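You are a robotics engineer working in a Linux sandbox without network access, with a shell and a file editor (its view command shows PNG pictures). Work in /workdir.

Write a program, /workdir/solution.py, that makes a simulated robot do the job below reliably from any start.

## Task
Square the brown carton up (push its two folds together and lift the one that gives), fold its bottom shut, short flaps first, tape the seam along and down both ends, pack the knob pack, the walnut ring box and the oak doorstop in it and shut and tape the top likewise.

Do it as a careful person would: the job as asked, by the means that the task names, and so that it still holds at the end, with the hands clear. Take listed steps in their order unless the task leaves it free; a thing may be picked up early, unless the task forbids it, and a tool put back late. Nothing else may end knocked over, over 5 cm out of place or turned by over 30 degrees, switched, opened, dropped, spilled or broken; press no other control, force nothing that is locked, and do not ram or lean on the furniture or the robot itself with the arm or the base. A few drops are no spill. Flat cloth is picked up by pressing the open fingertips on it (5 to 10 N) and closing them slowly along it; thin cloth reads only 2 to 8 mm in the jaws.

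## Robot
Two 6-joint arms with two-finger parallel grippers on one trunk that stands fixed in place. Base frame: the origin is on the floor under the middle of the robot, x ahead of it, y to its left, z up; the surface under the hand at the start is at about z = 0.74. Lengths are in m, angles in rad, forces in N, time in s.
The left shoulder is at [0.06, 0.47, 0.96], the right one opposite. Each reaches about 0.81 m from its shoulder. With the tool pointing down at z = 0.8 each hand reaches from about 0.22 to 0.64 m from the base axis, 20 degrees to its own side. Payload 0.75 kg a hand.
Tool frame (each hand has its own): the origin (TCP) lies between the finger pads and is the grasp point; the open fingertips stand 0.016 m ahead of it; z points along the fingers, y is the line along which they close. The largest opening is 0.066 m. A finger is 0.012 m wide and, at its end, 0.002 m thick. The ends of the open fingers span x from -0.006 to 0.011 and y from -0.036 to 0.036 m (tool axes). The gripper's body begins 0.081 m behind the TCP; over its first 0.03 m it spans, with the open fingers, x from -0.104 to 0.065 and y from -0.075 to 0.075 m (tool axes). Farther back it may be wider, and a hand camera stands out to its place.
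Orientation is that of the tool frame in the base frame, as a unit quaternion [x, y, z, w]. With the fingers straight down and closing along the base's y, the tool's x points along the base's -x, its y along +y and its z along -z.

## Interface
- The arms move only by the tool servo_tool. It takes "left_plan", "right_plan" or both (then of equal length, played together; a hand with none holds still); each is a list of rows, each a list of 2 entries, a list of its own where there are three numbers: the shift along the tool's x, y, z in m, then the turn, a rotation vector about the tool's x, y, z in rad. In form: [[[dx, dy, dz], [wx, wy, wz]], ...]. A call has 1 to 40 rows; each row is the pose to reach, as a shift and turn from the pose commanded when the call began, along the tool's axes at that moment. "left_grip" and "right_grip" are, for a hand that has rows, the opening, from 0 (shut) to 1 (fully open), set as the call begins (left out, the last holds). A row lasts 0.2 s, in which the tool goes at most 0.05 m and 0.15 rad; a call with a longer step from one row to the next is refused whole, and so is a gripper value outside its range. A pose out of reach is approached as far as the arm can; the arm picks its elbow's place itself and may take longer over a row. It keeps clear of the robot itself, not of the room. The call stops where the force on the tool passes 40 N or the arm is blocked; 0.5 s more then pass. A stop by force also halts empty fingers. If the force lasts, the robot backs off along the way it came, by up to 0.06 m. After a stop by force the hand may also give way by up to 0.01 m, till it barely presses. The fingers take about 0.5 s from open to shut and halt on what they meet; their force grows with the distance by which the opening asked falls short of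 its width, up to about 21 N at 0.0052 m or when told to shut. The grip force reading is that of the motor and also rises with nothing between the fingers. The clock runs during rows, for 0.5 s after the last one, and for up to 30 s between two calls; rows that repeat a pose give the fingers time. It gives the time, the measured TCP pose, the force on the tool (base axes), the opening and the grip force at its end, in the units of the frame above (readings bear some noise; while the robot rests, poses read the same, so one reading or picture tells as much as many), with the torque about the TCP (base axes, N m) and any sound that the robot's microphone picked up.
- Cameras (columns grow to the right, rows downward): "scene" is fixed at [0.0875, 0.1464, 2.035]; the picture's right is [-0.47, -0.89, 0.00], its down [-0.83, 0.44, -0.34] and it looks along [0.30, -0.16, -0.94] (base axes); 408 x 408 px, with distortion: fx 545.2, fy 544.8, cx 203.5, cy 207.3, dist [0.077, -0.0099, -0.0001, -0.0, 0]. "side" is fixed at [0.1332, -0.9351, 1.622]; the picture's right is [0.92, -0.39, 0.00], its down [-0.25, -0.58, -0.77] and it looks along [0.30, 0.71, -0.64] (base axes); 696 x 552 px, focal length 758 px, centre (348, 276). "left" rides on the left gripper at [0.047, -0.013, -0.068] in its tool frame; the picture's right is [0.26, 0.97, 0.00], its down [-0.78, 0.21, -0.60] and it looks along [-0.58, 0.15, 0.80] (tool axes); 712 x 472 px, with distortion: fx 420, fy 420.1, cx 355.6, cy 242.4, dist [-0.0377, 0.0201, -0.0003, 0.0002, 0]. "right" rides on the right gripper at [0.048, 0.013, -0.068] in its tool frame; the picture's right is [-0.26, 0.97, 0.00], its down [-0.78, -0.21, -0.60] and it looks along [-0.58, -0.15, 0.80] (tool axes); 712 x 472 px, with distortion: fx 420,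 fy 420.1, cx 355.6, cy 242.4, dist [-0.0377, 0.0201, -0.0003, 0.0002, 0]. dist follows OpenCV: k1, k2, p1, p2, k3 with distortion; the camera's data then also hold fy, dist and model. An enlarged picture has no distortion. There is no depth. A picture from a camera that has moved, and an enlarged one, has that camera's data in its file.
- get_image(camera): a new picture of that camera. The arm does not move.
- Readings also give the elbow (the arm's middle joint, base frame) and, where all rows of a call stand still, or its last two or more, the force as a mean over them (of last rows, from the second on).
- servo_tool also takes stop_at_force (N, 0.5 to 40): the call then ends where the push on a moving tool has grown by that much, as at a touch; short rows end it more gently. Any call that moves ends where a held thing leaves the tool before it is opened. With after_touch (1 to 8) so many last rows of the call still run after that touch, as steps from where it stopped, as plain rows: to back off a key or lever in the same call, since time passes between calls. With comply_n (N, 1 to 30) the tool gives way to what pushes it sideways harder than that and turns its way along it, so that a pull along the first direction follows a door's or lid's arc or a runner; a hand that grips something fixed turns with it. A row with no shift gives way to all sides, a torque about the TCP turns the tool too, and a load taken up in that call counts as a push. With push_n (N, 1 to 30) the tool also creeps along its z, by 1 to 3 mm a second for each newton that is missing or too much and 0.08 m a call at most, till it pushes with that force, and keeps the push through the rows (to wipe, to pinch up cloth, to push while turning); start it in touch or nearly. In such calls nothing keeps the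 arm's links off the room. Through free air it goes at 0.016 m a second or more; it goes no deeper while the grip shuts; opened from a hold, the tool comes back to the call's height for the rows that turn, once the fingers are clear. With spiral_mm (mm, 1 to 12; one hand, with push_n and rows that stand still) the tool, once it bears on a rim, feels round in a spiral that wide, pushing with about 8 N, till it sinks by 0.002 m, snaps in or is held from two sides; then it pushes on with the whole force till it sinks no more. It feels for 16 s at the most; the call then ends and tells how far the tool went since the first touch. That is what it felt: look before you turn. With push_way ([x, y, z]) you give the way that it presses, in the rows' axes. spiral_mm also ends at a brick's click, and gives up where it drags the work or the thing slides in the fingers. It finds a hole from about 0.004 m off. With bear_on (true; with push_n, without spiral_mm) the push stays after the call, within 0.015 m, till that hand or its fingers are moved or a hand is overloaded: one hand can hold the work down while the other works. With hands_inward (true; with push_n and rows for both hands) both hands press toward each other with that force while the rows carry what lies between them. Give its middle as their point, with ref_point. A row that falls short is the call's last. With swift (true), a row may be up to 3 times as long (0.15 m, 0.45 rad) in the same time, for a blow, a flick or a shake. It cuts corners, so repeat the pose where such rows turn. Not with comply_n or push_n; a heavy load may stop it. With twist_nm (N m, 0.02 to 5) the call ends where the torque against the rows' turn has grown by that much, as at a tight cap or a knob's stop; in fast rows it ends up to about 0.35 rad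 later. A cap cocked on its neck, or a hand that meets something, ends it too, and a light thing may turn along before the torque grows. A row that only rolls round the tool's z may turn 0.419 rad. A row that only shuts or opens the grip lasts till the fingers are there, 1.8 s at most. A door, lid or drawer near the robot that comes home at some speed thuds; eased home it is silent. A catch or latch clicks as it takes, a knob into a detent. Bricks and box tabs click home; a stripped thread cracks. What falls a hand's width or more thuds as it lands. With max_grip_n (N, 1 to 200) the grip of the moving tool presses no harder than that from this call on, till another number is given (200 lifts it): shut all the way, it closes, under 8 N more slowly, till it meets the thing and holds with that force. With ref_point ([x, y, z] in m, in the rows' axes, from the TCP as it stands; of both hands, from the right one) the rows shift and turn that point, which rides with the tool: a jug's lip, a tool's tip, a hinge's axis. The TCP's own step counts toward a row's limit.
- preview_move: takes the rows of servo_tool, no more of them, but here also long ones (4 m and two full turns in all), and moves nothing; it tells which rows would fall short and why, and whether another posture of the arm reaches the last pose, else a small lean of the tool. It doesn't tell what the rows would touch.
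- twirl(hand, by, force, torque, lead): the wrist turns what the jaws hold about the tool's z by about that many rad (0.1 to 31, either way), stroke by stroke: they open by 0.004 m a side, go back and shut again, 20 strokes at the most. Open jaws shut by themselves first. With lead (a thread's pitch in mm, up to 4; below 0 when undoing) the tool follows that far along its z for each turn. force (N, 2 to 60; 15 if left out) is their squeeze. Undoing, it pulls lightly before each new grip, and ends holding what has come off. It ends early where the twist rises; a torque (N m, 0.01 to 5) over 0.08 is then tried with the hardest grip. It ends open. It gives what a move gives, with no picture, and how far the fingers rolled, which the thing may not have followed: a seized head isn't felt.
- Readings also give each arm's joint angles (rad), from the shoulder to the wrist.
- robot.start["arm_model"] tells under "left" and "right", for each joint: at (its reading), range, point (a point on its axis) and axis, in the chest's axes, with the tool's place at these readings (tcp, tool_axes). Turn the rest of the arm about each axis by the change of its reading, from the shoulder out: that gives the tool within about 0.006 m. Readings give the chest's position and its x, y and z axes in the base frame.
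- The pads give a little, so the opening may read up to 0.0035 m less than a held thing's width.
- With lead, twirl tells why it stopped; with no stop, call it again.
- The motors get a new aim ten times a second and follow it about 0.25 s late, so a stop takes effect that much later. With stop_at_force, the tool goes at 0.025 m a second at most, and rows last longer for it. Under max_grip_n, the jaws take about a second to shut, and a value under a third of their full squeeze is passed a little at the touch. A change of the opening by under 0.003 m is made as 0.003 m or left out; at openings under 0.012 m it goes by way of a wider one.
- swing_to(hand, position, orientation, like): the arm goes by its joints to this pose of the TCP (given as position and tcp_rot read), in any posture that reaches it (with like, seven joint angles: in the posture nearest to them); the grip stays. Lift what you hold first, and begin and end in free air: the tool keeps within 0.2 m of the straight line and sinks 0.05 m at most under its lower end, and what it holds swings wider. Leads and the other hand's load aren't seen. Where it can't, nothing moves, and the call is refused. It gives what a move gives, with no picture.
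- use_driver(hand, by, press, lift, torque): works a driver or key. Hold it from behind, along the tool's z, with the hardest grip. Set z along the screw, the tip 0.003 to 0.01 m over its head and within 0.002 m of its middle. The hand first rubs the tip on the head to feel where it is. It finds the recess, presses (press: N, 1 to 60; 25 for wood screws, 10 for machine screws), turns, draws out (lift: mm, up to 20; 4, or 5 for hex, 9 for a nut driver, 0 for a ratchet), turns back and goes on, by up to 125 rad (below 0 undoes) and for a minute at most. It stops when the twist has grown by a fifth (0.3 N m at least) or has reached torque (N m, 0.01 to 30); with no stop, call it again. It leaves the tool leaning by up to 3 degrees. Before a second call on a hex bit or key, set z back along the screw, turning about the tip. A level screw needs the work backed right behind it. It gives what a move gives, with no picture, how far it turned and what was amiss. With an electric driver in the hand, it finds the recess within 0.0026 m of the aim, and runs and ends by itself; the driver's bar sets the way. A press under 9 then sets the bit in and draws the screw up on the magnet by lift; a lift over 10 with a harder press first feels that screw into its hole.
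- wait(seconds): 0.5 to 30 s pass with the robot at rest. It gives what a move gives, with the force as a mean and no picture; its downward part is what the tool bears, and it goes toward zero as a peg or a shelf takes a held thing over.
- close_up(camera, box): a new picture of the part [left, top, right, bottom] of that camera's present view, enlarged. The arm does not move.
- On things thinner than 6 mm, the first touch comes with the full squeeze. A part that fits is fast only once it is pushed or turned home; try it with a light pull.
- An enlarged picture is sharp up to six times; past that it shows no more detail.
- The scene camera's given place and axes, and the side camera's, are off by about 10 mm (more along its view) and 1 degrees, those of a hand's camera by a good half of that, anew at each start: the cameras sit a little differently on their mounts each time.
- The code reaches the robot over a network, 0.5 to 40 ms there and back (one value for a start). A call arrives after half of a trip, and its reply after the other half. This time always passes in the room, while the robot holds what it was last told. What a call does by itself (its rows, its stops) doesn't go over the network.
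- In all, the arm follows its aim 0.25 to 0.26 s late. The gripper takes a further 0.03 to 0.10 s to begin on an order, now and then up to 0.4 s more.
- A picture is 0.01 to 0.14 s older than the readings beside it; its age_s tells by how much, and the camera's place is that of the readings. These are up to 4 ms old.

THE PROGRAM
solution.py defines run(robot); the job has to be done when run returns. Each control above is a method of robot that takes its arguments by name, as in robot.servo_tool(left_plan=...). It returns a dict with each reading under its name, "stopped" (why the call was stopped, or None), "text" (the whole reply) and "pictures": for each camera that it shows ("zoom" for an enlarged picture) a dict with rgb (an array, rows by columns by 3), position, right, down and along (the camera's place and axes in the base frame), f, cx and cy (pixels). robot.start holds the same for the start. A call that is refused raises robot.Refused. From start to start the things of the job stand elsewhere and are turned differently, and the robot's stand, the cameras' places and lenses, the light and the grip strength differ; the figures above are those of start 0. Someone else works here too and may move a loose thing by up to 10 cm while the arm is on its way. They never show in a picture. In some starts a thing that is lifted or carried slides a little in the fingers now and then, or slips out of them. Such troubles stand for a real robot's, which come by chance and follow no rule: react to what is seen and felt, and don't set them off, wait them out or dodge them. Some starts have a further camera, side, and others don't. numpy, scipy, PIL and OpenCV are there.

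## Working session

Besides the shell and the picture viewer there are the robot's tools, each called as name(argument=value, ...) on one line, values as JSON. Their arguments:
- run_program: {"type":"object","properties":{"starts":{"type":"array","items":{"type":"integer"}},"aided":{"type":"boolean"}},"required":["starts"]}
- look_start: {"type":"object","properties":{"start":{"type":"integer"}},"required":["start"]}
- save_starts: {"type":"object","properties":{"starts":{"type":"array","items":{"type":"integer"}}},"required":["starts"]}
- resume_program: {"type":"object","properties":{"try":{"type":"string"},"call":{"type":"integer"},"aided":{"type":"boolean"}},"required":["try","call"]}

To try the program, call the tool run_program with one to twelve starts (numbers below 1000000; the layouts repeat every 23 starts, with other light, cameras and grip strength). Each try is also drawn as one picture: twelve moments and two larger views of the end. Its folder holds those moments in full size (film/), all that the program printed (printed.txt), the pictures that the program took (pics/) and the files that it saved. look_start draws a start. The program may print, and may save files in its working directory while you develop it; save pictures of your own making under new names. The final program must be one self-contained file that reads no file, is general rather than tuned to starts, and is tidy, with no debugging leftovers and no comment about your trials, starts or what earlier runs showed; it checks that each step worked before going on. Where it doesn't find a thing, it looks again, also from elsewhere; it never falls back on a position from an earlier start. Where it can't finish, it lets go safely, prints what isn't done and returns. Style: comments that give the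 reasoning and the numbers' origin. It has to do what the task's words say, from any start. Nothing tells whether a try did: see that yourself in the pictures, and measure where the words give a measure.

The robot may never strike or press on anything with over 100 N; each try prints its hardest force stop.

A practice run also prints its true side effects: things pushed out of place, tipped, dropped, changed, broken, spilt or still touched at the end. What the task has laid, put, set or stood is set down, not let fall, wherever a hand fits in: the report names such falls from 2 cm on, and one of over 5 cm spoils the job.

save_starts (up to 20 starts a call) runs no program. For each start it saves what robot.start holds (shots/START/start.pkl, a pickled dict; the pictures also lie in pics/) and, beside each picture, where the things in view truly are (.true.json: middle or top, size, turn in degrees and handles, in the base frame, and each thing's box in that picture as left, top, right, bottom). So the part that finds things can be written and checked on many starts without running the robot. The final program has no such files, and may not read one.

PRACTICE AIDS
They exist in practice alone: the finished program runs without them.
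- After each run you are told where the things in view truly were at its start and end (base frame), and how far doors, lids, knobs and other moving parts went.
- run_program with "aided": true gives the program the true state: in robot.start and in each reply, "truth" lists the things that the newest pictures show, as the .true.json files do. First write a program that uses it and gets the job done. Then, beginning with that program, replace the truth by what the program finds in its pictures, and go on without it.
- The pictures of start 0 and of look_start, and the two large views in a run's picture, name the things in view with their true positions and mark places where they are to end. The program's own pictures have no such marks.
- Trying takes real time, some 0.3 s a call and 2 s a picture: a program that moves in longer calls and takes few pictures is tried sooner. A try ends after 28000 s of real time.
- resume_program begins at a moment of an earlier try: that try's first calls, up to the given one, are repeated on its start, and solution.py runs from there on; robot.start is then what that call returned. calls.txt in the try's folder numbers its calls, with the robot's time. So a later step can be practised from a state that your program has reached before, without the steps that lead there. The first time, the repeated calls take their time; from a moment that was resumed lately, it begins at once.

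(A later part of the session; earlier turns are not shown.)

```bash
cd /workdir; sed -n 325,436p src/a_core.py; sed -n 1,30p src/b_view.py
```

```text
    def play(self, postures, grip=None, hold=1, **options):
        """Sends the arms through postures, as rows of tool poses."""
        paths = {arm: [arm.nominal(joints) @ shift(z=-TIP) for joints in path] for arm, path in postures.items()}
        rows = interpolate({arm: arm.command @ shift(z=-TIP) for arm in paths}, paths, 0.048, 0.145)
        rows = {arm: poses + poses[-1:] * hold for arm, poses in rows.items()}
        if grip is not None:
            options.update({arm.name + "_grip": grip[arm] if isinstance(grip, dict) else grip for arm in rows})
        for first in range(0, max(map(len, rows.values())), 40):
            for arm, poses in rows.items():
                steps = [shift(z=TIP) @ inv(arm.command) @ pose for pose in poses[first:first + 40]]
                options[arm.name + "_plan"] = [[s[:3, 3].tolist(), rotvec_of(s).tolist()] for s in steps]
            reply = self.robot.servo_tool(**options)
            trouble = reply["stopped"] or next((reply[key] for key in reply if "out of reach" in key), None)
            for arm in self.arms:
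                arm.read(reply)
                if reply["stopped"] or any(key.startswith(arm.name) and "out of reach" in key for key in reply):
                    arm.rebase()
                elif arm in rows:
                    arm.command = rows[arm][first:first + 40][-1] @ shift(z=TIP)
                    if trouble:
                        arm.aim_at(arm.joints)
            if trouble:
                raise Failed(trouble)

    def move(self, paths, step=0.03, turn=0.12, push=None, **options):
        """Moves straight through true poses; on the way each hand's push changes to the given one, or to none."""
        paths = {arm: path if isinstance(path, list) else [path] for arm, path in paths.items()}
        dense = interpolate({arm: arm.goal for arm in paths}, paths, step, turn)
        postures, forces, push = {}, {}, push or {}
        for arm, poses in dense.items():
            arm.deeper *= arm in push
            lead = arm.lead - (0, 0, arm.deeper)
            postures[arm] = arm.follow([shift(*lead) @ pose for pose in poses], arm.posture, 0.012 + norm(lead))
            forces[arm] = np.linspace(arm.force, push.get(arm, np.zeros(3)), len(poses) + 1)[1:]
        self.play({arm: [joints + arm.give(joints, force) for joints, force in zip(path, forces[arm])]
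                   for arm, path in postures.items()}, **options)
        for arm, poses in dense.items():
            arm.goal, arm.posture, arm.force = poses[-1], postures[arm][-1], forces[arm][-1]

    def learn(self, arms, axes=np.eye(3), point=(0, 0, 0), within=0.0):
        """Leads from now on by what the hands' point trails along the axes. Returns the arms that trailed."""
        lags = {arm: axes.T @ axes @ (place(arm.goal, point) - place(arm.pose, point)) for arm in arms}
        trailing = [arm for arm in arms if norm(lags[arm]) > within]
        for arm in trailing:
            arm.lead = np.clip(arm.lead + 0.9 * lags[arm], -0.03, 0.03)
        return trailing

    def settle(self, paths, within=0.002, axes=np.eye(3), point=(0, 0, 0), **options):
        """Moves, then corrects along the given axes until the hands' point is where it should be."""
        self.move(paths, **options)
        for _ in range(4):
            trailing = self.learn(paths, axes, point, within)
            if not trailing:
                break
            self.stay(trailing)

    def press(self, paths, force, within=2.5, **options):
        """Moves while pressing down, then corrects the hands' heights until each of them reads that force."""
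        self.move(paths, push={arm: (0, 0, -force) for arm in paths}, **options)
        for _ in range(4):
            amiss = [arm for arm in paths if abs(arm.pressure - force) > within]
            if not amiss:
                break
            for arm in amiss:
                arm.deeper += np.clip(0.8 * (force - arm.pressure) / arm.hardness(), -0.005, 0.005)
            self.stay(amiss)

    def stay(self, arms, **options):
        self.move({arm: arm.goal for arm in arms}, push={arm: arm.force for arm in arms}, **options)

    def grip(self, arms, width):
        self.stay(arms, grip=min(width / FULL_OPEN, 1.0), hold=3)

    def rise(self, arms, height, **options):
        self.move({arm: shift(z=height) @ arm.goal for arm in arms}, **options)

    def obstacles(self):
        return []

    def swing(self, postures, **options):
        """Goes joint by joint to postures, by way of the parking place where the direct way is unsafe."""
        for arm, end in postures.items():
            if arm.posture[4] * end[4] < 0:
                self.bend_over(arm, end)
        self.play({arm: arm.route(end, self.obstacles()) for arm, end in postures.items()}, **options)
        for arm, end in postures.items():
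            arm.aim_at(end)
            if np.abs(arm.joints - end).max() > 0.5:
                arm.aim_at(arm.joints)
                raise Failed(f"the {arm.name} arm ended in another posture")

    def bend_over(self, arm, end):
        """Bends the wrist to its other side. Rows of poses cannot lead through a straight wrist."""
        before, after = (arm.parked((end[3], np.copysign(0.5, joints[4]), end[5])) for joints in (arm.posture, end))
        self.swing({arm: before}, hold=0)
        tcp = arm.nominal(after) @ shift(z=-TIP)
        arm.read(self.robot.swing_to(hand=arm.name, position=tcp[:3, 3].tolist(), like=np.insert(after, 2, 0).tolist(),
                                     orientation=Rotation.from_matrix(tcp[:3, :3]).as_quat().tolist()))
        arm.command, arm.posture = arm.nominal(after), after

    def approach(self, plans, **options):
        """Swings to the first pose of each plan, in a posture that serves for the whole plan."""
        postures = {arm: arm.posture_for(plan) for arm, plan in plans.items()}
        if any(posture is None for posture in postures.values()):
            raise Failed("the work is out of reach")
        self.swing(postures, **options)

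    def park(self, *arms):
        away = {arm: arm.parked(arm.posture[3:]) for arm in arms or self.arms if not arm.busy}
        away = {arm: posture for arm, posture in away.items() if np.abs(posture - arm.posture).max() > 0.05}
        if away:
            self.swing(away)


# ---------------------------------------------------------------------------------------- pictures

# The part of the table that the job's things stand on; much of it is bare at any time.
TABLE_PATCH = np.dstack([*np.meshgrid(np.linspace(0.3, 0.6, 60), np.linspace(-0.55, 0.25, 160)),
                         np.full((160, 60), TABLE)])


class View:
    """A picture with its camera; `fix` takes the camera from its reported pose to its true one."""

    def __init__(self, picture, fix, tint=None, hidden=()):
        self.rgb = cv2.GaussianBlur(picture["rgb"].astype(np.float32), (0, 0), 0.8)
        axes = np.column_stack([picture["right"], picture["down"], picture["along"]])
        self.reported = motion(picture["position"], Rotation.from_matrix(axes).as_rotvec())
        self.pose = fix @ self.reported
        self.focal = np.array([picture["f"], picture.get("fy", picture["f"])])
        self.centre = np.array([picture["cx"], picture["cy"]])
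        self.radial = picture.get("dist", (0, 0))[:2]
        self.size = np.array(self.rgb.shape[1::-1])
        self.hidden = [solid for solid in hidden if place(inv(self.pose), solid)[:, 2].min() > 0.02]

        # Log ratios of the channels, taken from those of the grey table, cancel colour cast and shadows.
        red, green, blue = np.log(self.rgb + 8).transpose(2, 0, 1)
        tones = np.dstack([green, red - blue, red - green])
        pixels = self.project(TABLE_PATCH)
        ground = sample(tones, pixels)[self.shows(pixels)]
        ground = ground if len(ground) > 50 else tones[::8, ::8].reshape(-1, 3)
        ground = ground[ground[:, 0] > np.percentile(ground[:, 0], 85) - 0.5]
```

```bash
cd /workdir; cat src/d_things.py src/e_look.py src/f_items.py
```

```text
# ------------------------------------------------------------------------------------------ things

# The carton, measured in pictures: half its length and width to the middle of the board, and so on.
HALF_LENGTH, HALF_WIDTH, WALL, FLAP, BOARD = 0.097, 0.067, 0.096, 0.066, 0.0035
HALF_FLAT = 0.1613


def card(view):
    return np.minimum(view.warm, 0.6) / 0.35


def reddish(view):
    return np.clip(view.red - 0.08, 0, 0.45) / 0.3


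def orange_or_red(view):
    """For the gun on the table, where the top of its roll may glare a pale yellow or white."""
    lit = np.clip((view.light + view.red + 0.7) / 0.3, 0, 1)    # unlike the brownish floor
    return np.max([reddish(view), lit * card(view), np.clip(view.light - 0.1, 0, 0.3) / 0.25], axis=0)


def white_or_blue(view):
    return np.clip(view.light, -0.1, 0.25) / 0.35 + np.clip(-view.warm, 0, 0.6) / 0.4


class Thing:
    """Something on the table. Its state is x, y and yaw, followed by whatever else its shape takes."""

    def __init__(self, name, shape, period, state=(0.46, -0.02, 0.0), spread=(), field=card, area=(0.2, 0.3)):
        self.name, self.period, self.field = name, period, field
        self.shape = shape if callable(shape) else partial(list, shape)
        self.state, self.spread = np.array(state, float), np.r_[0.02, 0.02, 10.0, spread]
        self.home, self.area = np.r_[state[:2], TABLE], area     # where to search: a centre and its extent
        self.size = 2 * norm(np.vstack(self.shape(*state[3:]))[:, :2], axis=1).max()
        self.seen = False

    @property
    def pose(self):
        return on_table(*self.state[:3])

    @property
    def top(self):
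        return np.vstack(self.solids())[:, 2].max()

    def facing(self, yaw):
        """Of the poses in which it looks the same, the one nearest to a yaw."""
        return on_table(*self.state[:2], yaw + wrap(self.state[2] - yaw, self.period))

    def solids(self, state=None):
        state = self.state if state is None else state
        return [place(on_table(*state[:3]), solid) for solid in self.shape(*state[3:])]


class Item(Thing):
    """A thing to pack. It is taken across its y; `off_centre` is how far along its x a grip is still safe."""

    def __init__(self, name, solid, period, off_centre, field=card):
        super().__init__(name, [solid], period, field=field)
        self.width, self.height, self.off_centre = np.ptp(solid[:, 1]), solid[:, 2].max(), off_centre
        self.opening = min(self.width + 0.02, FULL_OPEN)

    def grip(self, turn, along, tilt, lean=0):
        """A hand's pose in the item's frame, with the fingertips at least 7 mm below its top."""
        tips = shift(along, 0, self.height - (0.013 if lean else 0.010))
        return turn_z(turn) @ tips @ turn_x(lean) @ turn_y(-tilt) @ DOWN @ shift(x=-0.0035)


def make_items():
    """In the order of packing. The doorstop's +x is its tall end."""
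    wedge = np.vstack([block((-55,), (-19, 19), (0, 4)), block((35, 50), (-19, 19), (34,)),
                       block((55,), (-19, 19), (0, 28))])
    return [Item("knob pack", block((-47.5, 47.5), (-25, 25), (0, 32)), 180, 0.033, white_or_blue),
            Item("oak doorstop", wedge, 360, 0.040),
            Item("walnut ring box", block((-27, 27), (-27, 27), (0, 38)), 90, 0.012)]


def cylinder(x, y, radius, zs):
    return np.array([(x + radius * cos(a), y + radius * sin(a), z) for a in range(0, 360, 15) for z in zs]) / 1000


# The tape gun as it lies, its nose toward +x: the roll, the handle, and the middle of the roller.
GUN_SHAPE = [cylinder(38, 9, 54, (3, 53)),
             np.vstack([block((-152, -22), (-28.5, -6), (17, 39)), block((-152, -22), (-23.5, -11), (12, 44))])]
ROLLER = np.array([0.141, -0.050, 0.029])

# Flat, the carton's x runs from the fold that stays down to the one that gives; +y is its top.
FLAT_SHAPE = [block((-161.3, 161.3), (-48, 48), (0, 9)), block((-157.6, 157.6), (-114, 114), (0, 9))]


def lying_shape(angle):
    """The carton lying on a long wall, with its short walls at an angle to that; the origin is under that wall."""
    base = block((-98.5, 98.5), (-114, 114), (0,))
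    return [np.vstack([base, base + (0.134 * cos(angle), 0, 0.134 * sin(angle) + BOARD)])]


def standing_shape(rim, shear, *flaps):
    """The standing carton, with x along the seam. An upper flap stands upright at 0 degrees and is shut at 90."""
    # The boards do not meet at the corners, the flaps still less than the walls. The short flaps fold a board lower.
    low = rim - BOARD
    solids = [np.vstack([block((-95, 95), (-68.5, 68.5), (1000 * rim,)), block((-93, 93), (-68.5, 68.5), (0,)),
                         block((-98.5, 98.5), (-65, 65), (1000 * low,)), block((-98.5, 98.5), (-63, 63), (0,))])]
    creases = [(0, HALF_LENGTH, low, 63), (180, HALF_LENGTH, low, 63), (90, HALF_WIDTH, rim, 93), (270, HALF_WIDTH, rim, 93)]
    for (turn, out, height, half), angle in zip(creases, flaps):
        solids.append(place(turn_z(turn) @ shift(out, 0, height) @ turn_y(-angle),
                            block((-1.7, 1.7), (-half, half), (0, 1000 * FLAP))))
    return [solid @ np.array([[1, 0, 0], [sin(shear), cos(shear), 0], [0, 0, 1]]) for solid in solids]


class Plan:
    """The table seen from above as a grid of 4 mm cells, for telling what is in the way."""

    CELL, ORIGIN, SHAPE = 0.004, np.array([0.1, -0.7]), (300, 175)

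    @classmethod
    def points(cls):
        rows, columns = np.indices(cls.SHAPE)
        return np.dstack([cls.ORIGIN + cls.CELL * np.dstack([columns, rows]), np.full(cls.SHAPE, TABLE)])

    @classmethod
    def covered(cls, solids, below=0.045, margin=0.0):
        """The cells under those parts of convex solids that are lower than `below` over the table."""
        cells = np.zeros(cls.SHAPE, np.uint8)
        for solid in solids:
            low, high = solid[solid[:, 2] < TABLE + below], solid[solid[:, 2] >= TABLE + below, None]
            if len(low):
                cuts = low + (high - low) * (TABLE + below - low[:, 2:]) / (high[..., 2:] - low[:, 2:])
                outline = (np.vstack([low, *cuts])[:, :2] - cls.ORIGIN) / cls.CELL
                cv2.fillConvexPoly(cells, cv2.convexHull(np.int32(outline * 16)), 1, shift=4)
        return cv2.distanceTransform(1 - cells, cv2.DIST_L2, 3) <= margin / cls.CELL if margin else cells > 0


class Watcher(Rig):
    """Finds the things and keeps track of them."""

    def __init__(self, robot):
        super().__init__(robot)
        self.carton = Thing("carton", FLAT_SHAPE, 180, (0.43, -0.15, 0.0))
        self.gun = Thing("tape gun", GUN_SHAPE, 360, (0.46, -0.46, 0.0), field=orange_or_red, area=(0.13, 0.18))
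        self.items = make_items()     # those not yet packed

    def obstacles(self):
        carton = self.carton
        return [(*carton.state[:2], carton.size / 2 + 0.03, carton.top + 0.025)] if carton.top > TABLE + 0.03 else []

    def others(self, thing):
        return [solid for other in (self.carton, self.gun, *self.items) if other.seen and other is not thing
                for solid in other.solids()]

    def match(self, thing, views, state, glimpse=False):
        """Takes the state that fits the pictures best near a given one, if they bear it out.

        If a glimpse will do, a thing that the arms hide almost wholly keeps its state unless what shows of it disagrees.
        """
        loads = [place(arm.pose, solid) for arm in self.arms for solid in arm.load]
        for view in views:
            view.hidden = view.hidden + self.others(thing) + loads
        attempt = partial(fit, views, thing.field, thing.solids, spread=thing.spread)
        best = attempt(state)
        if best[1] < 0.7 and isinstance(thing, Item):      # a like-coloured edge nearby may have caught the fit
            nearby = (attempt(state + (*step, 0), reaches=(0.005, 0.003)) for step in 0.005 * np.r_[np.eye(2), -np.eye(2)])
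            best = max(best, *nearby, key=lambda result: result[1])
        if isinstance(thing, Item) and thing.period == 360:     # from above, a wedge's two ends look much alike
            turned = attempt(best[0] + (0, 0, 180))
            best = turned if turned[1] > best[1] + 0.1 else best
        state, support, in_sight = best
        self.note(thing, views, state, support, in_sight)
        stayed = thing.seen and norm(state[:2] - thing.state[:2]) < 0.008 and abs(state[2] - thing.state[2]) < 6
        if in_sight < 0.25:
            return glimpse and (in_sight < 0.04 or support > 0.7 and stayed)
        # Two long sides alone, or the gun's roll, give up to 0.65; that is enough only if the thing has not moved.
        if support < (0.58 if stayed and glimpse else 0.7):
            return False
        thing.state, thing.seen = state, True
        return True

    def note(self, *args):
        pass

    def close_view(self, thing, state):
        return self.zoom(np.vstack(thing.solids(state)).mean(0), 1.15 * thing.size + 0.08)

    def glance(self, thing, glimpse=False):
        """Looks where the thing was, with the arms where they are."""
        return self.match(thing, [self.close_view(thing, thing.state)], thing.state, glimpse)

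    def search_in(self, thing, view, centre, extent):
        field = thing.field(view) * (1 - view.mask(self.others(thing)))
        yaws = thing.state[2] + np.arange(-thing.period / 2, thing.period / 2, 5 if thing.size > 0.2 else 10)
        # A thing looks the same only over a part of the picture, so a wide area is searched in tiles.
        counts = np.int32(np.divide(extent, 0.2 * norm(view.pose[:3, 3] - centre))) + 1
        tiles = itertools.product(*(np.linspace(-e, e, 2 * n + 1)[1::2] for e, n in zip(extent, counts)), [0])
        _, *found = max(search(view, field, thing.shape(*thing.state[3:]), centre + tile, extent / counts, yaws)
                        for tile in tiles)
        return np.r_[found, thing.state[3:]]

    def find(self, thing):
        """Looks where the thing was, then all over the table from above, then from both hands."""
        if thing.seen and self.glance(thing):
            return
        self.park()
        for centre, extent in ((thing.home, thing.area), ((0.45, -0.42, TABLE), (0.2, 0.2)), ((0.45, -0.1, TABLE), (0.2, 0.2))):
            state = self.search_in(thing, self.zoom(np.array(centre), 0.75), np.array(centre), extent)
            if self.match(thing, [self.close_view(thing, state)], state):
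                return
        outlooks = [(self.left, 0.12), (self.right, -0.12), (self.right, -0.45), (self.right, -0.33)]
        for arm, y in sorted(outlooks, key=lambda outlook: abs(outlook[1] - thing.state[1]))[:3]:
            if arm.busy or arm.load:
                continue
            self.approach({arm: [shift(0.28, y, 1.0) @ DOWN]}, grip=1.0, hold=2)
            view = self.hand_view(arm)
            state = self.search_in(thing, view, np.array([0.46, y, TABLE]), (0.2, 0.2))
            self.park(arm)
            if self.match(thing, [view], state):
                return
        thing.seen = False
        raise Failed(f"the {thing.name} is not to be seen")

    def close_in(self, thing, plan, by_hand=False, **options):
        """Brings the hands to the first poses of plan() and looks again, as somebody may have moved the thing."""
        for _ in range(4):
            paths, before = plan(), thing.pose
            self.approach(paths, hold=2, **options)
            self.learn(paths)
            views = [self.hand_view(arm) for arm in paths] if by_hand else [self.close_view(thing, thing.state)]
            if (self.match(thing, views, thing.state, glimpse=True)
                    and np.all(np.less(distance(before, thing.pose), (0.015, 0.2)))):
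                return
            self.park()
            self.find(thing)
        raise Failed(f"the {thing.name} is not where the hands go for it")


# ------------------------------------------------------------------------------------ moving items

WORK = np.array([0.37, -0.03])      # where both hands reach all of the standing carton
# What the standing carton takes up as it is turned there, and the hands' bulky sides as they turn it over.
STANDING_ROOM = [place(on_table(*WORK), solid) for solid in (
    cylinder(0, 0, 125, (0, 160)), block((-50, 50), (150, 215), (0, 160)), block((-50, 50), (-215, -150), (0, 160)))]
PACKING_PLACE = on_table(*WORK) @ shift(-0.005, 0.015)      # the left arm is at full stretch here
PACK_TILT = 24      # lifts the hand's bulky side over the carton's standing flap

# A way to take an item: the arm, and the hand's pose in the item's frame.
Way = namedtuple("Way", "arm grip")


class Handler(Watcher):
    """Picks the items up and sets them aside."""

    def survey(self):
        """Finds everything, and which part of the table is there to set things on."""
        for thing in (self.carton, self.gun, *self.items):
            self.find(thing)
        self.park()
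        # The things have been laid out well clear of the stands.
        self.left.far = self.right.far = far = max(self.left.far, np.vstack(self.others(None))[:, 0].max() + 0.025)
        x, y, _ = Plan.points().T.swapaxes(1, 2)
        self.table = self.table_top(self.overview()) & (x > 0.282) & (x < far - 0.009) & (y > self.gun.state[1])
        for arm in self.arms:
            self.feel_table(arm)
        self.solve()

    def table_top(self, view):
        """The cells of the grey surface that runs on from between the things without a sharp edge; its shadows are soft."""
        points = Plan.points()
        pixels = view.project(points)
        steps = cv2.morphologyEx(np.dstack([view.light, view.warm]), cv2.MORPH_GRADIENT, np.ones((3, 3))).max(2)
        light, warm, step = sample(view.light, pixels, -9.0), sample(view.warm, pixels), sample(steps, pixels)
        bare = (light > -0.7) & (light < 0.25) & (np.abs(warm) < 0.2) & (step < 0.15)
        _, parts = cv2.connectedComponents(cv2.morphologyEx(np.uint8(bare), cv2.MORPH_OPEN, np.ones((7, 7))))
        feet = np.vstack(self.others(None))
        between = Plan.covered([np.array([thing.pose[:3, 3] for thing in (self.carton, self.gun, *self.items)])])
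        top = Plan.covered([np.vstack([feet, points[np.isin(parts, parts[between]) & (parts > 0)]])], 1.0)
        return cv2.erode(np.uint8(top), np.ones((3, 3))) > 0    # which keeps things off its wooden edge

    def feel_table(self, arm):
        """Lowers the shut hand on a bare spot until it stays behind, which ties the heights of arm and camera to the table."""
        spots = Plan.points()[self.table & ~Plan.covered(self.others(None), 1.0, 0.035)]
        spots = (shift(*spot) @ DOWN for spot in spots[np.argsort(norm(spots - (*WORK, TABLE), axis=1))])
        spot = next(spot for spot in spots if norm(arm.wrist(spot)) < arm.REACH - 0.02)
        self.approach({arm: [shift(z=0.1) @ spot, spot]}, grip=0.0)
        self.move({arm: shift(z=0.025) @ spot})
        self.learn([arm])
        self.move({arm: shift(z=0.008) @ spot}, step=0.006)
        while arm.pose[2, 3] - arm.goal[2, 3] < 0.006:
            if arm.goal[2, 3] < TABLE - 0.03:
                raise Failed("the table is not felt")
            self.rise([arm], -0.004)
        self.touches.append((arm, arm.joints, inv(arm.nominal(arm.joints)) @ arm.reading))
        self.debug("felt %.4f" % arm.pose[2, 3])
        self.rise([arm], 0.1)
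        self.park(arm)

    @staticmethod
    def over(hand):
        """A pose short of a grip, from which the hand's camera sees what is to be gripped."""
        return shift(z=0.03) @ hand @ shift(0.02, 0, -0.05)

    def in_the_way_of(self, item, *more, margin=0.0):
        """Heights over the table, each with the cells in which something reaches up to it."""
        solids = self.others(item) + list(more)
        return [(high, Plan.covered([s for s in solids if low < s[:, 2].max() - TABLE <= high], 1.0, margin))
                for low, high in ((0.015, 0.042), (0.042, 0.065), (0.065, 0.18))]

    def can_work(self, arm, hand, item, blocked):
        """Whether the arm gets down to a grip on the table, with room for the opened fingers."""
        if norm(arm.wrist(hand)) > arm.REACH - 0.005:
            return False
        solids = [np.vstack(ends) for ends in zip(hand_at(hand, item.opening), hand_at(self.over(hand), item.opening))]
        if any(cells.any() and (Plan.covered(solids, height) & cells).any() for height, cells in blocked):
            return False
        posture = arm.posture_for([hand, self.over(hand)])
        return posture is not None and posture[4] > 0 and arm.stays_clear([posture], TABLE + 0.003)

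    def ways(self, item, pose, blocked, leans):
        """The ways to take an item at a pose: those that serve for packing, and others for each of the leans.

        A hand that tilts along the item, or leans a little across it, reaches farther.
        """
        grips = [item.grip(turn, item.off_centre, PACK_TILT) for turn in range(0, 360, item.period)]
        for lean, tilt, turn in itertools.product(leans, (20, 0, 45, -20, -45), range(0, 360, min(item.period, 180))):
            along = 0.03 * cos(turn) if item.period == 360 else -0.8 * item.off_centre * tilt / 45
            grips.append(item.grip(turn, along, tilt, lean))
        return (Way(arm, grip) for grip, arm in itertools.product(grips, self.arms)
                if self.can_work(arm, pose @ grip, item, blocked))

    def free_spots(self, item, zones):
        """Poses for the item on the table, outside the zones and clear of all else; the remotest first."""
        gun = place(self.gun.pose, np.vstack([*GUN_SHAPE, ROLLER]))
        taken = [Plan.covered(self.others(item), 1.0, 0.018), Plan.covered([gun], 1.0, 0.045), *zones]
        free, points, spots = np.uint8(self.table & ~np.any(taken, axis=0)), Plan.points(), []
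        for yaw in range(0, 360, 30):
            corners = place(turn_z(yaw), item.shape()[0])[:, :2] / Plan.CELL + 17
            footprint = cv2.fillConvexPoly(np.zeros((35, 35), np.uint8), cv2.convexHull(np.int32(corners + 0.5)), 1)
            spots += [(x, y, yaw) for x, y, _ in points[cv2.erode(free, footprint) > 0]]
        spots = np.random.default_rng(0).permutation(spots)[:400]
        return [on_table(*spot) for spot in sorted(spots, key=lambda spot: -spot[0] - abs(spot[1]))]

    def plan_move(self, item, zones):
        """A way and a spot outside the first zone, and as many more as can be; if possible one to pack the item from.

        Where no arm reaches both the item and such a spot, it is a spot from which the other arm can go on.
        """
        def moves(start, spots, leans):
            ways = list(self.ways(item, start, now, leans))
            return ((way, spot) for spot in spots for way in ways if self.can_work(way.arm, spot @ way.grip, item, now))

        now = self.in_the_way_of(item)
        carton = place(PACKING_PLACE, block((-105, 105), (-76, 76), (0, 166)))
        later, ample = (self.in_the_way_of(item, carton, margin=margin) for margin in (0, 0.008))
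        midway = self.free_spots(item, [])
        midway.sort(key=lambda spot: norm(spot[:2, 3] - (0.3, -0.1 * np.sign(item.state[1]))))
        demands = [(zones[:count], leans) for count in range(len(zones), 0, -1) for leans in ((), (0,))]
        for outside, leans in demands or [([], ())]:
            goals = [spot for spot in self.free_spots(item, outside) if any(self.ways(item, spot, later, leans))]
            goals.sort(key=lambda spot: not any(self.ways(item, shift(0.008) @ spot, ample, leans)))    # some to spare
            relays = (move for move in itertools.islice(moves(item.pose, midway, (0, 15, -15)), 0, 100, 10)
                      if any(moves(move[1], goals, (0,))))
            direct = itertools.chain(moves(item.pose, goals, (0,)), moves(item.pose, goals, (15, -15)))
            if move := next(direct, None) or next(relays, None):
                return move
        raise Failed(f"there is no room for the {item.name}")

    def seat(self, arm, grip, shape, field, views, swivels=(0,)):
        """Sees how a thing sits in the fingers, where it may slide and swivel. Returns that grip and how well it fits."""
        def solids(x):
            return [place(arm.pose @ motion(x[:3], x[3:]) @ inv(grip), solid) for solid in shape]

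        spread = np.array([0.005, 0.001, 0.005, 0.02, 0.07, 0.02])
        found, support, _ = max((fit(views, field, solids, np.radians([0, 0, 0, 0, swivel, 0]), spread)
                                 for swivel in swivels), key=lambda result: result[1])
        self.debug("seat", found, support, (views, solids(found), arm.pose))
        grip = grip @ inv(motion(found[:3], found[3:])) if support > 0.55 else grip
        arm.load = [place(inv(grip), solid) for solid in shape]
        return grip, support

    def check_hold(self, arm, item, grip):
        if arm.width < 0.012:
            raise Failed(f"the {item.name} is not in the hand")
        return self.seat(arm, grip, item.shape(), item.field, [self.hand_view(arm)])[0]

    def pick(self, item, choose):
        """Takes the item up as choose() has it, which returns a way and a place; returns arm, grip and that place."""
        def plan():
            chosen[:] = way, _ = choose()
            hand = item.pose @ way.grip
            return {way.arm: [self.over(hand), hand]}

        chosen = []
        self.close_in(item, plan, by_hand=True, grip=item.opening / FULL_OPEN)
        (arm, grip), target = chosen
        hand = item.pose @ grip
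        self.settle({arm: shift(z=0.028) @ hand}, step=0.015)
        self.settle({arm: hand}, step=0.01, within=0.0025)
        self.grip([arm], 0)
        item.seen = False
        arm.load = [place(inv(grip), solid) for solid in item.shape()]
        arm.put_back = partial(self.set_down, arm, item, grip, item.pose)
        self.move({arm: [shift(z=0.025) @ hand, self.over(hand)]}, step=0.015)
        if abs(arm.width - item.width) > 0.008:
            raise Failed(f"the {item.name} is not held squarely")
        self.check_hold(arm, item, grip)
        return arm, grip, target

    def set_down(self, arm, item, grip, spot):
        self.approach({arm: [self.over(spot @ grip), spot @ grip]}, hold=2)
        self.learn([arm])
        seat = self.check_hold(arm, item, grip)
        # What has swivelled in the fingers is levelled by the table.
        hand = shift(*(spot @ seat)[:3, 3] - (spot @ grip)[:3, 3]) @ spot @ grip
        self.settle({arm: shift(z=0.025) @ hand}, within=0.003)
        self.settle({arm: hand}, step=0.008, within=0.003)
        self.grip([arm], item.opening)
        arm.load = []
        item.state, item.seen = np.r_[spot[:2, 3], yaw_of(spot)], True
        self.move({arm: [shift(z=0.025) @ hand, self.over(hand)]})
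        self.park(arm)

    def set_aside(self, item, zones):
        self.find(item)
        arm, grip, spot = self.pick(item, lambda: self.plan_move(item, zones))
        self.set_down(arm, item, grip, spot)

    def rearrange(self, misplaced, zones):
        """Sets items aside until none is misplaced. Where one cannot be moved, its neighbour makes room for the hand."""
        stuck = []
        for _ in range(10):
            for item in self.items:
                self.find(item)
            if not any(map(misplaced, self.items)):
                return
            # From left to right, as the room on the left is scarce and only the left arm reaches it.
            item = min(filter(misplaced, self.items), key=lambda item: (stuck.count(item), -item.state[1]))
            neighbours = sorted(self.items, key=lambda other: norm(other.state[:2] - item.state[:2]))[1:]
            if stuck.count(item) > len(neighbours) + 1:
                break
            if item in stuck and neighbours:
                self.succeeds(self.set_aside, neighbours[(stuck.count(item) - 1) % len(neighbours)],
                              [Plan.covered(item.solids(), margin=0.11), *zones])
            if not self.succeeds(self.set_aside, item, zones):
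                stuck.append(item)
        raise Failed("the items cannot be put where they are needed")

    def make_room(self, needed, *later):
        """Clears the items from under the solids of the next step, and if possible from those of later ones."""
        crowded = Plan.covered(needed, margin=0.008)
        self.rearrange(lambda item: (Plan.covered(item.solids()) & crowded).any(),
                       [Plan.covered(solids, margin=0.016) for solids in (needed, *later, STANDING_ROOM)])
```

```bash
cd /workdir; cat src/g_square.py src/h_flip.py src/z_job.py
```

```text
# ------------------------------------------------------------------------------------ squaring up

TUBE_X = 0.45       # nearer in, the wrists meet the robot's stand when they take the lying carton


class Squarer(Handler):
    """Turns the flat carton into a tube that stands bottom up."""

    def find_flat(self):
        """The outline is the same after half a turn, but the dark slots between the flaps lie off the middle."""
        self.find(self.carton)
        view = self.close_view(self.carton, self.carton.state)
        light = np.where(view.mask(view.hidden), 1.0, view.light)
        xs, ys = np.meshgrid(np.linspace(-0.038, -0.02, 19), np.r_[-0.105:-0.06:0.005, 0.06:0.105:0.005])
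        slots = [view.project(place(self.carton.pose @ turn_z(turn), np.dstack([xs, ys, 0 * xs + 0.008])))
                 for turn in (0, 180)]
        dark = [np.minimum(sample(light, pixels).min(1), 0).mean() for pixels in slots]
        self.carton.state[2] = wrap(self.carton.state[2] + 180 * np.argmin(dark))

    def fold_hands(self, flat, angle=0.0, gap=0.0, lift=0.0, left_lean=18):
        """The shut fingertips on the two folds, with the right one swung up by an angle about its wall's crease.

        A tip that rests on the table has its leading corner 3 mm up at a lean of 18 degrees, and 6 mm at 36.
        So the left one meets only the lower layer and the right one the upper, and the squeeze parts them.
        """
        frame, wall = flat @ turn_z(90), 0.127
        left = shift(0, HALF_FLAT + gap, 0.0099 * sin(left_lean) + lift) @ self.left.leaning(left_lean, -90)
        right = (shift(0, wall - HALF_FLAT - wall * cos(angle) - gap, 0.0099 * sin(36) + wall * sin(angle) + lift)
                 @ self.right.leaning(36, -90))
        return {self.left: frame @ left @ shift(x=0.0014), self.right: frame @ right @ shift(x=0.0014)}

    def squaring_room(self, flat):
        """The solids that the carton and the hands take up on the table from squaring to standing."""
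        poses = [*self.fold_hands(flat, gap=0.025).values(), *self.fold_hands(flat).values(),
                 self.fold_hands(flat, gap=0.03, left_lean=45)[self.left]]
        tube = on_table(TUBE_X, flat[1, 3] + HALF_FLAT - HALF_LENGTH, -90)
        return ([solid for pose in poses for solid in hand_at(pose, 0)] + [place(flat, solid) for solid in FLAT_SHAPE]
                + [np.vstack([place(tube, lying_shape(90)[0]), place(on_table(*WORK, -90), standing_shape(WALL, 0)[0])])])

    def squaring_place(self):
        """As far to the right as the left arm and the tape gun allow, which leaves the most room for the items."""
        gun = Plan.covered(self.gun.solids(), 1.0, 0.012)
        for y in np.arange(-0.21, 0, 0.01):
            if not (Plan.covered(self.squaring_room(on_table(0.385, y, -90)), 0.064) & gun).any():
                break
        return on_table(0.385, y, -90)

    def drag_path(self, target):
        """Up to a quarter turn toward the target. Large turns are made midway between the stand, leaflet and gun."""
        x, y, yaw = self.carton.state
        turn = np.clip(wrap(yaw_of(target) - yaw), -90, 90)
        stops = [self.carton.pose, on_table(*target[:2, 3], yaw + turn)]
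        if abs(turn) > 30:
            y = max(target[1, 3], np.vstack(self.gun.solids())[:, 1].max() + 0.21)
            stops[1:1] = on_table(0.41, y, yaw), on_table(0.41, y, yaw + turn)
        return stops[:1] + interpolate({0: stops[0]}, {0: stops[1:]}, 0.02, 0.1)[0]

    def drag_hands(self, path, height):
        """Both hands' ways with their fingertips on the carton, as near to its middle as the arms reach."""
        middle = path[len(path) // 2]
        for x, y in sorted(itertools.product((0, -0.02, -0.04, -0.06), (0, 0.02, 0.04, 0.06, -0.02, -0.04)), key=norm):
            spots = {arm: place(inv(middle), middle[:3, 3] + (x, y + arm.side * 0.075, 0)) for arm in self.arms}
            hands = {arm: [shift(*place(pose, spot)) @ turn_z(arm.side * 30) @ arm.leaning(30, -90) for pose in path]
                     for arm, spot in spots.items()}
            if all(np.all(np.abs(spots[arm][:2]) < (0.145, 0.1)) and norm(arm.wrist(shift(z=0.08) @ pose)) < arm.REACH - 0.008
                   for arm in self.arms for pose in hands[arm]):
                return {arm: [shift(z=height) @ pose for pose in hands[arm]] for arm in self.arms}
        raise Failed("the flat carton is out of reach")

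    def drag(self):
        """Slides the flat carton under two fingertips until its folds face the hands."""
        def plan():
            self.find_flat()
            path = self.drag_path(target)
            self.make_room([place(pose, solid) for pose in path for solid in FLAT_SHAPE], self.squaring_room(target))
            return {arm: [shift(z=0.07) @ poses[0]] + poses for arm, poses in self.drag_hands(path, 0.014).items()}

        for _ in range(5):
            self.find_flat()
            target = self.squaring_place()
            if np.all(np.less(distance(self.carton.pose, target), (0.012, 0.08))):
                return self.make_room(self.squaring_room(self.carton.pose))
            self.close_in(self.carton, plan, grip=0.0)
            paths = self.drag_hands(self.drag_path(target), 0.014)
            self.settle({arm: shift(z=0.012) @ path[0] for arm, path in paths.items()}, within=0.003)
            self.press({arm: path[0] for arm, path in paths.items()}, 6, step=0.006)
            for i in range(1, len(paths[self.left]), 3):
                self.press({arm: path[i:i + 3] for arm, path in paths.items()}, 6, within=7, step=0.015)
                self.learn(self.arms, LEVEL, within=0.004)
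            self.stay(self.arms)
            for arm in self.arms:
                arm.lead[:2] = 0    # or the hands would drag the carton on as they ease off
            self.stay(self.arms, hold=0)
            self.rise(self.arms, 0.07, step=0.015)
            self.carton.state[:] = *self.drag_path(target)[-1][:2, 3], yaw_of(self.drag_path(target)[-1])
            self.park()
        raise Failed("the flat carton does not slide into place")

    def square(self):
        """Pushes the two folds together and lifts the right one, on past square, as the creases spring back."""
        left, right, flat = self.left, self.right, self.carton
        self.close_in(flat, lambda: {arm: [self.fold_hands(flat.pose, gap=0.025, lift=0.08)[arm], pose]
                                     for arm, pose in self.fold_hands(flat.pose).items()}, grip=0.0)
        self.settle(self.fold_hands(flat.pose, gap=0.02, lift=0.015), step=0.015)
        if not self.glance(flat, glimpse=True):
            raise Failed("the flat carton is not between the hands")
        frame = (flat.pose @ turn_z(90))[:3, :3]

        def fold(angles, squeeze, lift, **pose):
            """The squeeze acts from fold to fold, the lift along the right fold's arc."""
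            chord = np.array([0, 0.195 + 0.127 * cos(angles[-1]), -0.127 * sin(angles[-1])])
            force = squeeze * chord / norm(chord) + lift * np.array([0, sin(angles[-1]), cos(angles[-1])])
            poses = [self.fold_hands(flat.pose, angle, **pose) for angle in angles]
            self.move({arm: [hands[arm] for hands in poses] for arm in self.arms}, step=0.008,
                      push={right: frame @ force, left: frame @ (0, -force[1], -1.5)})
            self.debug(angles[-1])

        # The tips come down close to the folds, as they would dig in if they slid far over the table.
        self.settle(self.fold_hands(flat.pose, gap=0.007, lift=0.012), axes=LEVEL, step=0.005)
        self.settle(self.fold_hands(flat.pose, gap=0.007, lift=0.004), step=0.004)
        self.press(self.fold_hands(flat.pose, gap=0.007), 4, within=2, step=0.003)
        fold([0], 10, -1)
        fold([0], 18, 3)
        fold([5, 10, 15], 18, 7)
        fold([25, 35, 45], 9, 6)
        if abs(norm(left.pose[:3, 3] - right.pose[:3, 3]) - 0.298) > 0.01:
            raise Failed("the fold did not give")
        fold([55], 6, 4, left_lean=45)
        fold([65, 75, 85, 95, 105], 3, 4, left_lean=45)
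        self.move({left: [self.fold_hands(flat.pose, gap=0.03, left_lean=45)[left],
                          self.fold_hands(flat.pose, gap=0.12, lift=0.1, left_lean=45)[left]]})
        for angles, down in (([115, 125, 135, 145], 6), ([130, 115, 100, 85, 70], 0)):
            self.move({right: [self.fold_hands(flat.pose, angle)[right] for angle in angles]}, step=0.008, hold=5,
                      push={right: (0, 0, -down)})
            self.debug(angles[-1])
        self.move({right: shift(0, -0.03, 0.06) @ right.goal})
        # From above, the lean of the short walls hardly shows. They spring back to within 4 degrees of 88.
        middle = place(flat.pose, (0.0985 - HALF_FLAT, 0, 0))
        self.carton = Thing("carton", lying_shape, 180, (*middle[:2], flat.state[2], 88), [1])
        self.carton.seen = True
        self.park()
        self.find(self.carton)


# ---------------------------------------------------------------------------- standing and turning

# The long flaps' creases over the table: bottom up the carton stands on its top flaps, upright on its shut bottom.
RIM_BOTTOM_UP, RIM_UPRIGHT = FLAP + WALL, WALL + 0.004


class Turner(Squarer):
    """Stands the tube up, turns it on the table and turns it over."""

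    def expect(self, pose, rim, short=0.0, long=0.0):
        """Takes it that the carton now stands at a pose, with its upper flaps at these angles."""
        self.rim, self.flaps = rim, (short, short, long, long)
        self.carton = Thing("carton", partial(standing_shape, rim), 180, (*pose[:2, 3], yaw_of(pose), 0, *self.flaps),
                            [3, 5, 5, 8, 8])
        self.carton.seen = True

    def find_standing(self):
        self.park()
        self.carton.state[4:] = self.flaps
        self.find(self.carton)

    def tube(self):
        """The middle of the lying tube, with x toward its top."""
        return self.carton.facing(-90) @ shift(HALF_WIDTH * cos(self.carton.state[3]), 0, 0.068) @ turn_z(90)

    def push_out(self):
        """Pushes the tube away by the edge of its upper flap, with two fingers, which also lines it up."""
        def hand(x, up=0.0, yaw=0.0):
            return shift(*place(self.tube(), (x - 0.121, 0, 0.051 + up))) @ turn_z(yaw) @ DOWN

        self.find(self.carton)
        if self.tube()[0, 3] > TUBE_X - 0.008 and abs(yaw_of(self.tube())) < 12:
            return
        arm = self.left if self.tube()[1, 3] > 0 else self.right
        self.close_in(self.carton, lambda: {arm: [hand(-0.025, 0.09), hand(-0.02)]}, grip=1.0)
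        self.settle({arm: hand(-0.02, yaw=yaw_of(self.tube()))}, within=0.004)
        end = shift(max(TUBE_X - self.tube()[0, 3], 0.015)) @ hand(0)
        self.settle({arm: [hand(0, yaw=yaw_of(self.tube())), end]}, within=0.004, step=0.012)
        self.move({arm: [shift(-0.02) @ end, shift(-0.03, 0, 0.08) @ end]})
        self.carton.state[0] += end[0, 3] - hand(0)[0, 3]
        self.park()
        self.find(self.carton)
        if self.tube()[0, 3] < TUBE_X - 0.012:
            raise Failed("the tube lies too near the robot's stand")

    def flap_pinches(self, tube, back=0.0, splay=0.0):
        """The hands on the two short bottom flaps, which they may bend out a little to stay within reach.

        They slope by 28 degrees: less would meet the robot's stand at first, more would be out of reach in the end.
        """
        return {arm: tube @ shift(-WALL / 2, arm.side * 0.096) @ turn_z(-arm.side * splay)
                @ shift(-0.024 - back, 0, -0.0035) @ turn_y(-62) @ DOWN for arm in self.arms}

    def stand_up(self):
        """Takes the lying tube by its short bottom flaps and stands it on its top flaps."""
        def carried(angle, lift=0.025):
            """The tube on its way, with its lowest edge `lift` over the table."""
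            pose = blend(self.tube(), on_table(*WORK), angle / 90)
            pose[2, 3] = TABLE + 0.114 * sin(angle) + 0.068 * cos(angle) + lift
            return pose @ turn_y(angle)

        def plan():
            self.push_out()
            poses = [self.flap_pinches(shift(z=z) @ self.tube(), 0.06) for z in (0.11, 0.03)]
            return together(poses + [self.flap_pinches(carried(a), splay=a / 6) for a in (0, 30, 60, 90)])

        self.close_in(self.carton, plan, grip=0.6)
        self.settle(self.flap_pinches(shift(z=0.025) @ self.tube(), 0.055), within=0.003)
        self.settle(self.flap_pinches(self.tube()), step=0.015, within=0.004)
        self.grip(self.arms, 0)
        if not all(0.0005 < arm.width < 0.008 for arm in self.arms):
            raise Failed("the flaps are not between the fingers")
        self.debug("pinched")
        self.move(together([self.flap_pinches(carried(a), splay=a / 6) for a in range(0, 91, 5)]))
        self.debug("carried")
        self.learn(self.arms)
        self.move(together([self.flap_pinches(carried(90, -0.002), splay=splay) for splay in (15, 0)]), step=0.006)
        self.grip(self.arms, 0.033)
        self.move({arm: shift(0, arm.side * 0.005, 0.06) @ arm.goal @ turn_y(-28) for arm in self.arms})
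        self.expect(on_table(*WORK, -90), RIM_BOTTOM_UP)
        self.find_standing()

    def in_place(self, target, slack, lengthwise=1.0):
        off = inv(target) @ self.carton.facing(yaw_of(target))
        return np.hypot(off[0, 3] / lengthwise, off[1, 3]) < 0.008 * slack and abs(yaw_of(off)) < 4 * slack

    def turn_path(self, target):
        start = self.carton.facing((self.carton.state[2] + 135) % 180 - 135)
        return [start] + interpolate({0: start}, {0: [target]}, 0.015, 0.08)[0]

    def turn_by_flap(self, target, slack=1.0):
        """Pinches the long flap on the right hand's side and slides the carton to a pose."""
        def pinches(up=0.0):
            path = self.turn_path(target)
            lean = self.carton.state[7 if cos(yaw_of(path[0]) - self.carton.state[2]) > 0 else 6]
            return [pose @ shift(0, 0.03 * sin(lean) - HALF_WIDTH, self.rim + 0.028 + up) @ DOWN for pose in path]

        arm = self.right
        for _ in range(4):
            self.find_standing()
            if self.in_place(target, slack):
                return
            self.make_room([place(pose, self.carton.shape(0)[0]) for pose in self.turn_path(target)])
            self.close_in(self.carton, lambda: {arm: pinches(0.075)[:1] + pinches()}, grip=0.6)
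            self.settle({arm: pinches(0.05)[0]}, within=0.003)
            self.settle({arm: pinches()[0]}, step=0.015, within=0.003)
            self.grip([arm], 0)
            self.settle({arm: pinches()}, step=0.015, turn=0.08, within=0.003)
            self.grip([arm], 0.033)
            self.rise([arm], 0.075)
            self.carton.state[:3] = *target[:2, 3], yaw_of(target)
            slack = max(slack, 1.5)
        raise Failed("the carton does not turn")

    def turn_by_walls(self, target):
        """Slides the carton between the open left hand and the shut right one: three points that fix its yaw.

        The right hand keeps coming from the right, since its wrist would go straight if it turned along.
        """
        def hands(pose, gap=0.0, up=0.0):
            tips = {arm: pose @ shift(0, arm.side * (0.075 + gap), self.rim - 0.032 + up) for arm in self.arms}
            tips[self.right] = shift(*tips[self.right][:3, 3]) @ turn_z(10)
            return {arm: tips[arm] @ arm.leaning(40, 90) for arm in self.arms}

        for slack in (1.0, 1.5, 1.5, 2.0):
            self.find_standing()
            if self.in_place(target, slack, lengthwise=2.0):     # the fingers slip along the walls
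                return
            self.make_room([place(pose, self.carton.shape(0)[0]) for pose in self.turn_path(target)])
            self.close_in(self.carton, lambda: together([hands(self.turn_path(target)[0], 0.02, 0.09)]
                                                        + [hands(pose) for pose in self.turn_path(target)]),
                          grip={self.left: 1.0, self.right: 0.0})
            path = self.turn_path(target)
            self.settle(hands(path[0], 0.016), within=0.003)
            self.move(hands(path[0], -0.009), step=0.008)
            self.move(together([hands(pose, -0.009) for pose in path]), step=0.01)
            self.move(together([hands(path[-1], 0.02), hands(path[-1], 0.05, 0.11)]))
            self.carton.state[:3] = *target[:2, 3], yaw_of(target)
        raise Failed("the carton does not turn")

    def turn_over(self):
        """Clamps the carton between the ends of both hands' pads, near its centre of mass, and rolls the wrists."""
        def hands(height, angle=0.0, gap=0.0):
            middle = self.carton.facing(0) @ shift(z=height) @ turn_y(90 - angle)
            return {arm: middle @ shift(0, arm.side * (0.069 + gap)) @ arm.leaning(90, -90) @ shift(x=-0.0035)
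                    for arm in self.arms}

        def rolled(angle):
            return hands(0.014 + 0.099 * sin(angle) + max(0.088 * cos(angle), -0.074 * cos(angle)), angle, -0.015)

        def plan():
            self.turn_by_walls(on_table(*WORK))
            self.make_room(STANDING_ROOM)
            return together([hands(0.21, gap=0.045), hands(0.088)] + [rolled(a) for a in range(0, 181, 30)])

        self.close_in(self.carton, plan, grip=0.35)
        self.settle(hands(0.12, gap=0.022), within=0.004)
        self.settle(hands(0.090, gap=0.012))
        self.move(hands(0.090, gap=-0.015), step=0.006)
        self.debug("clamped")
        self.move(together([rolled(angle) for angle in range(0, 181, 5)]), step=0.015, turn=0.1)
        self.debug("rolled")
        self.move(hands(0.076, 180, -0.015), step=0.005)
        self.move(together([hands(0.085, 180, 0.03), hands(0.24, 180, 0.1)]), step=0.015)
        self.expect(self.carton.facing(0), RIM_UPRIGHT)
        self.find_standing()


# ----------------------------------------------------------------------------------------- the job

class Job(Packer):
    """Runs the steps, and after any trouble gets the hands clear so that the step can begin anew."""

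    def let_go(self):
        for arm in self.arms:
            arm.busy = False
            if arm.width < 0.012:   # nothing that is carried is this thin
                arm.load = []
        pinching = [arm for arm in self.arms if 0.0005 < arm.width < 0.012]
        if pinching:
            self.grip(pinching, 0.033)
        clear = self.carton.top + 0.06
        for arm in self.arms:
            back = shift(z=0.01) @ arm.goal @ shift(z=-0.025)
            low = arm.outline(arm.posture)[:, 2].min()
            if low < clear:
                with suppress(Failed):      # at the end of its reach the arm gets clear by parking
                    self.move({arm: [back, shift(z=clear - low) @ back]}, step=0.015)
        self.park()
        for arm in self.arms:
            if arm.load:
                arm.put_back()

    def succeeds(self, step, *arguments):
        try:
            step(*arguments)
            return True
        except (Failed, self.robot.Refused) as trouble:
            print(f"Trouble: {trouble}")
        for _ in range(3):
            with suppress(Failed, self.robot.Refused):
                self.let_go()
                break
        return False

    def steps(self):
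        yield "measuring the robot", self.calibrate
        yield "finding the things", self.survey
        yield "squaring the carton up", self.square_up
        yield "standing it bottom up", self.stand_up
        yield "shutting and taping the bottom", self.shut
        yield "turning it over", self.turn_over
        for item in self.items:
            yield f"packing the {item.name}", partial(self.pack, item)
        yield "shutting and taping the top", self.shut

    def square_up(self):
        self.drag()
        self.square()

    def debug(self, *a):
        pass


def run(robot):
    job = Job(robot)
    steps = list(job.steps())
    for done, (_, step) in enumerate(steps):
        if not any(job.succeeds(step) for _ in range(4)):
            print("Not done:", "; ".join(name for name, _ in steps[done:]))
            return
    print("The carton is packed, shut and taped.")
```

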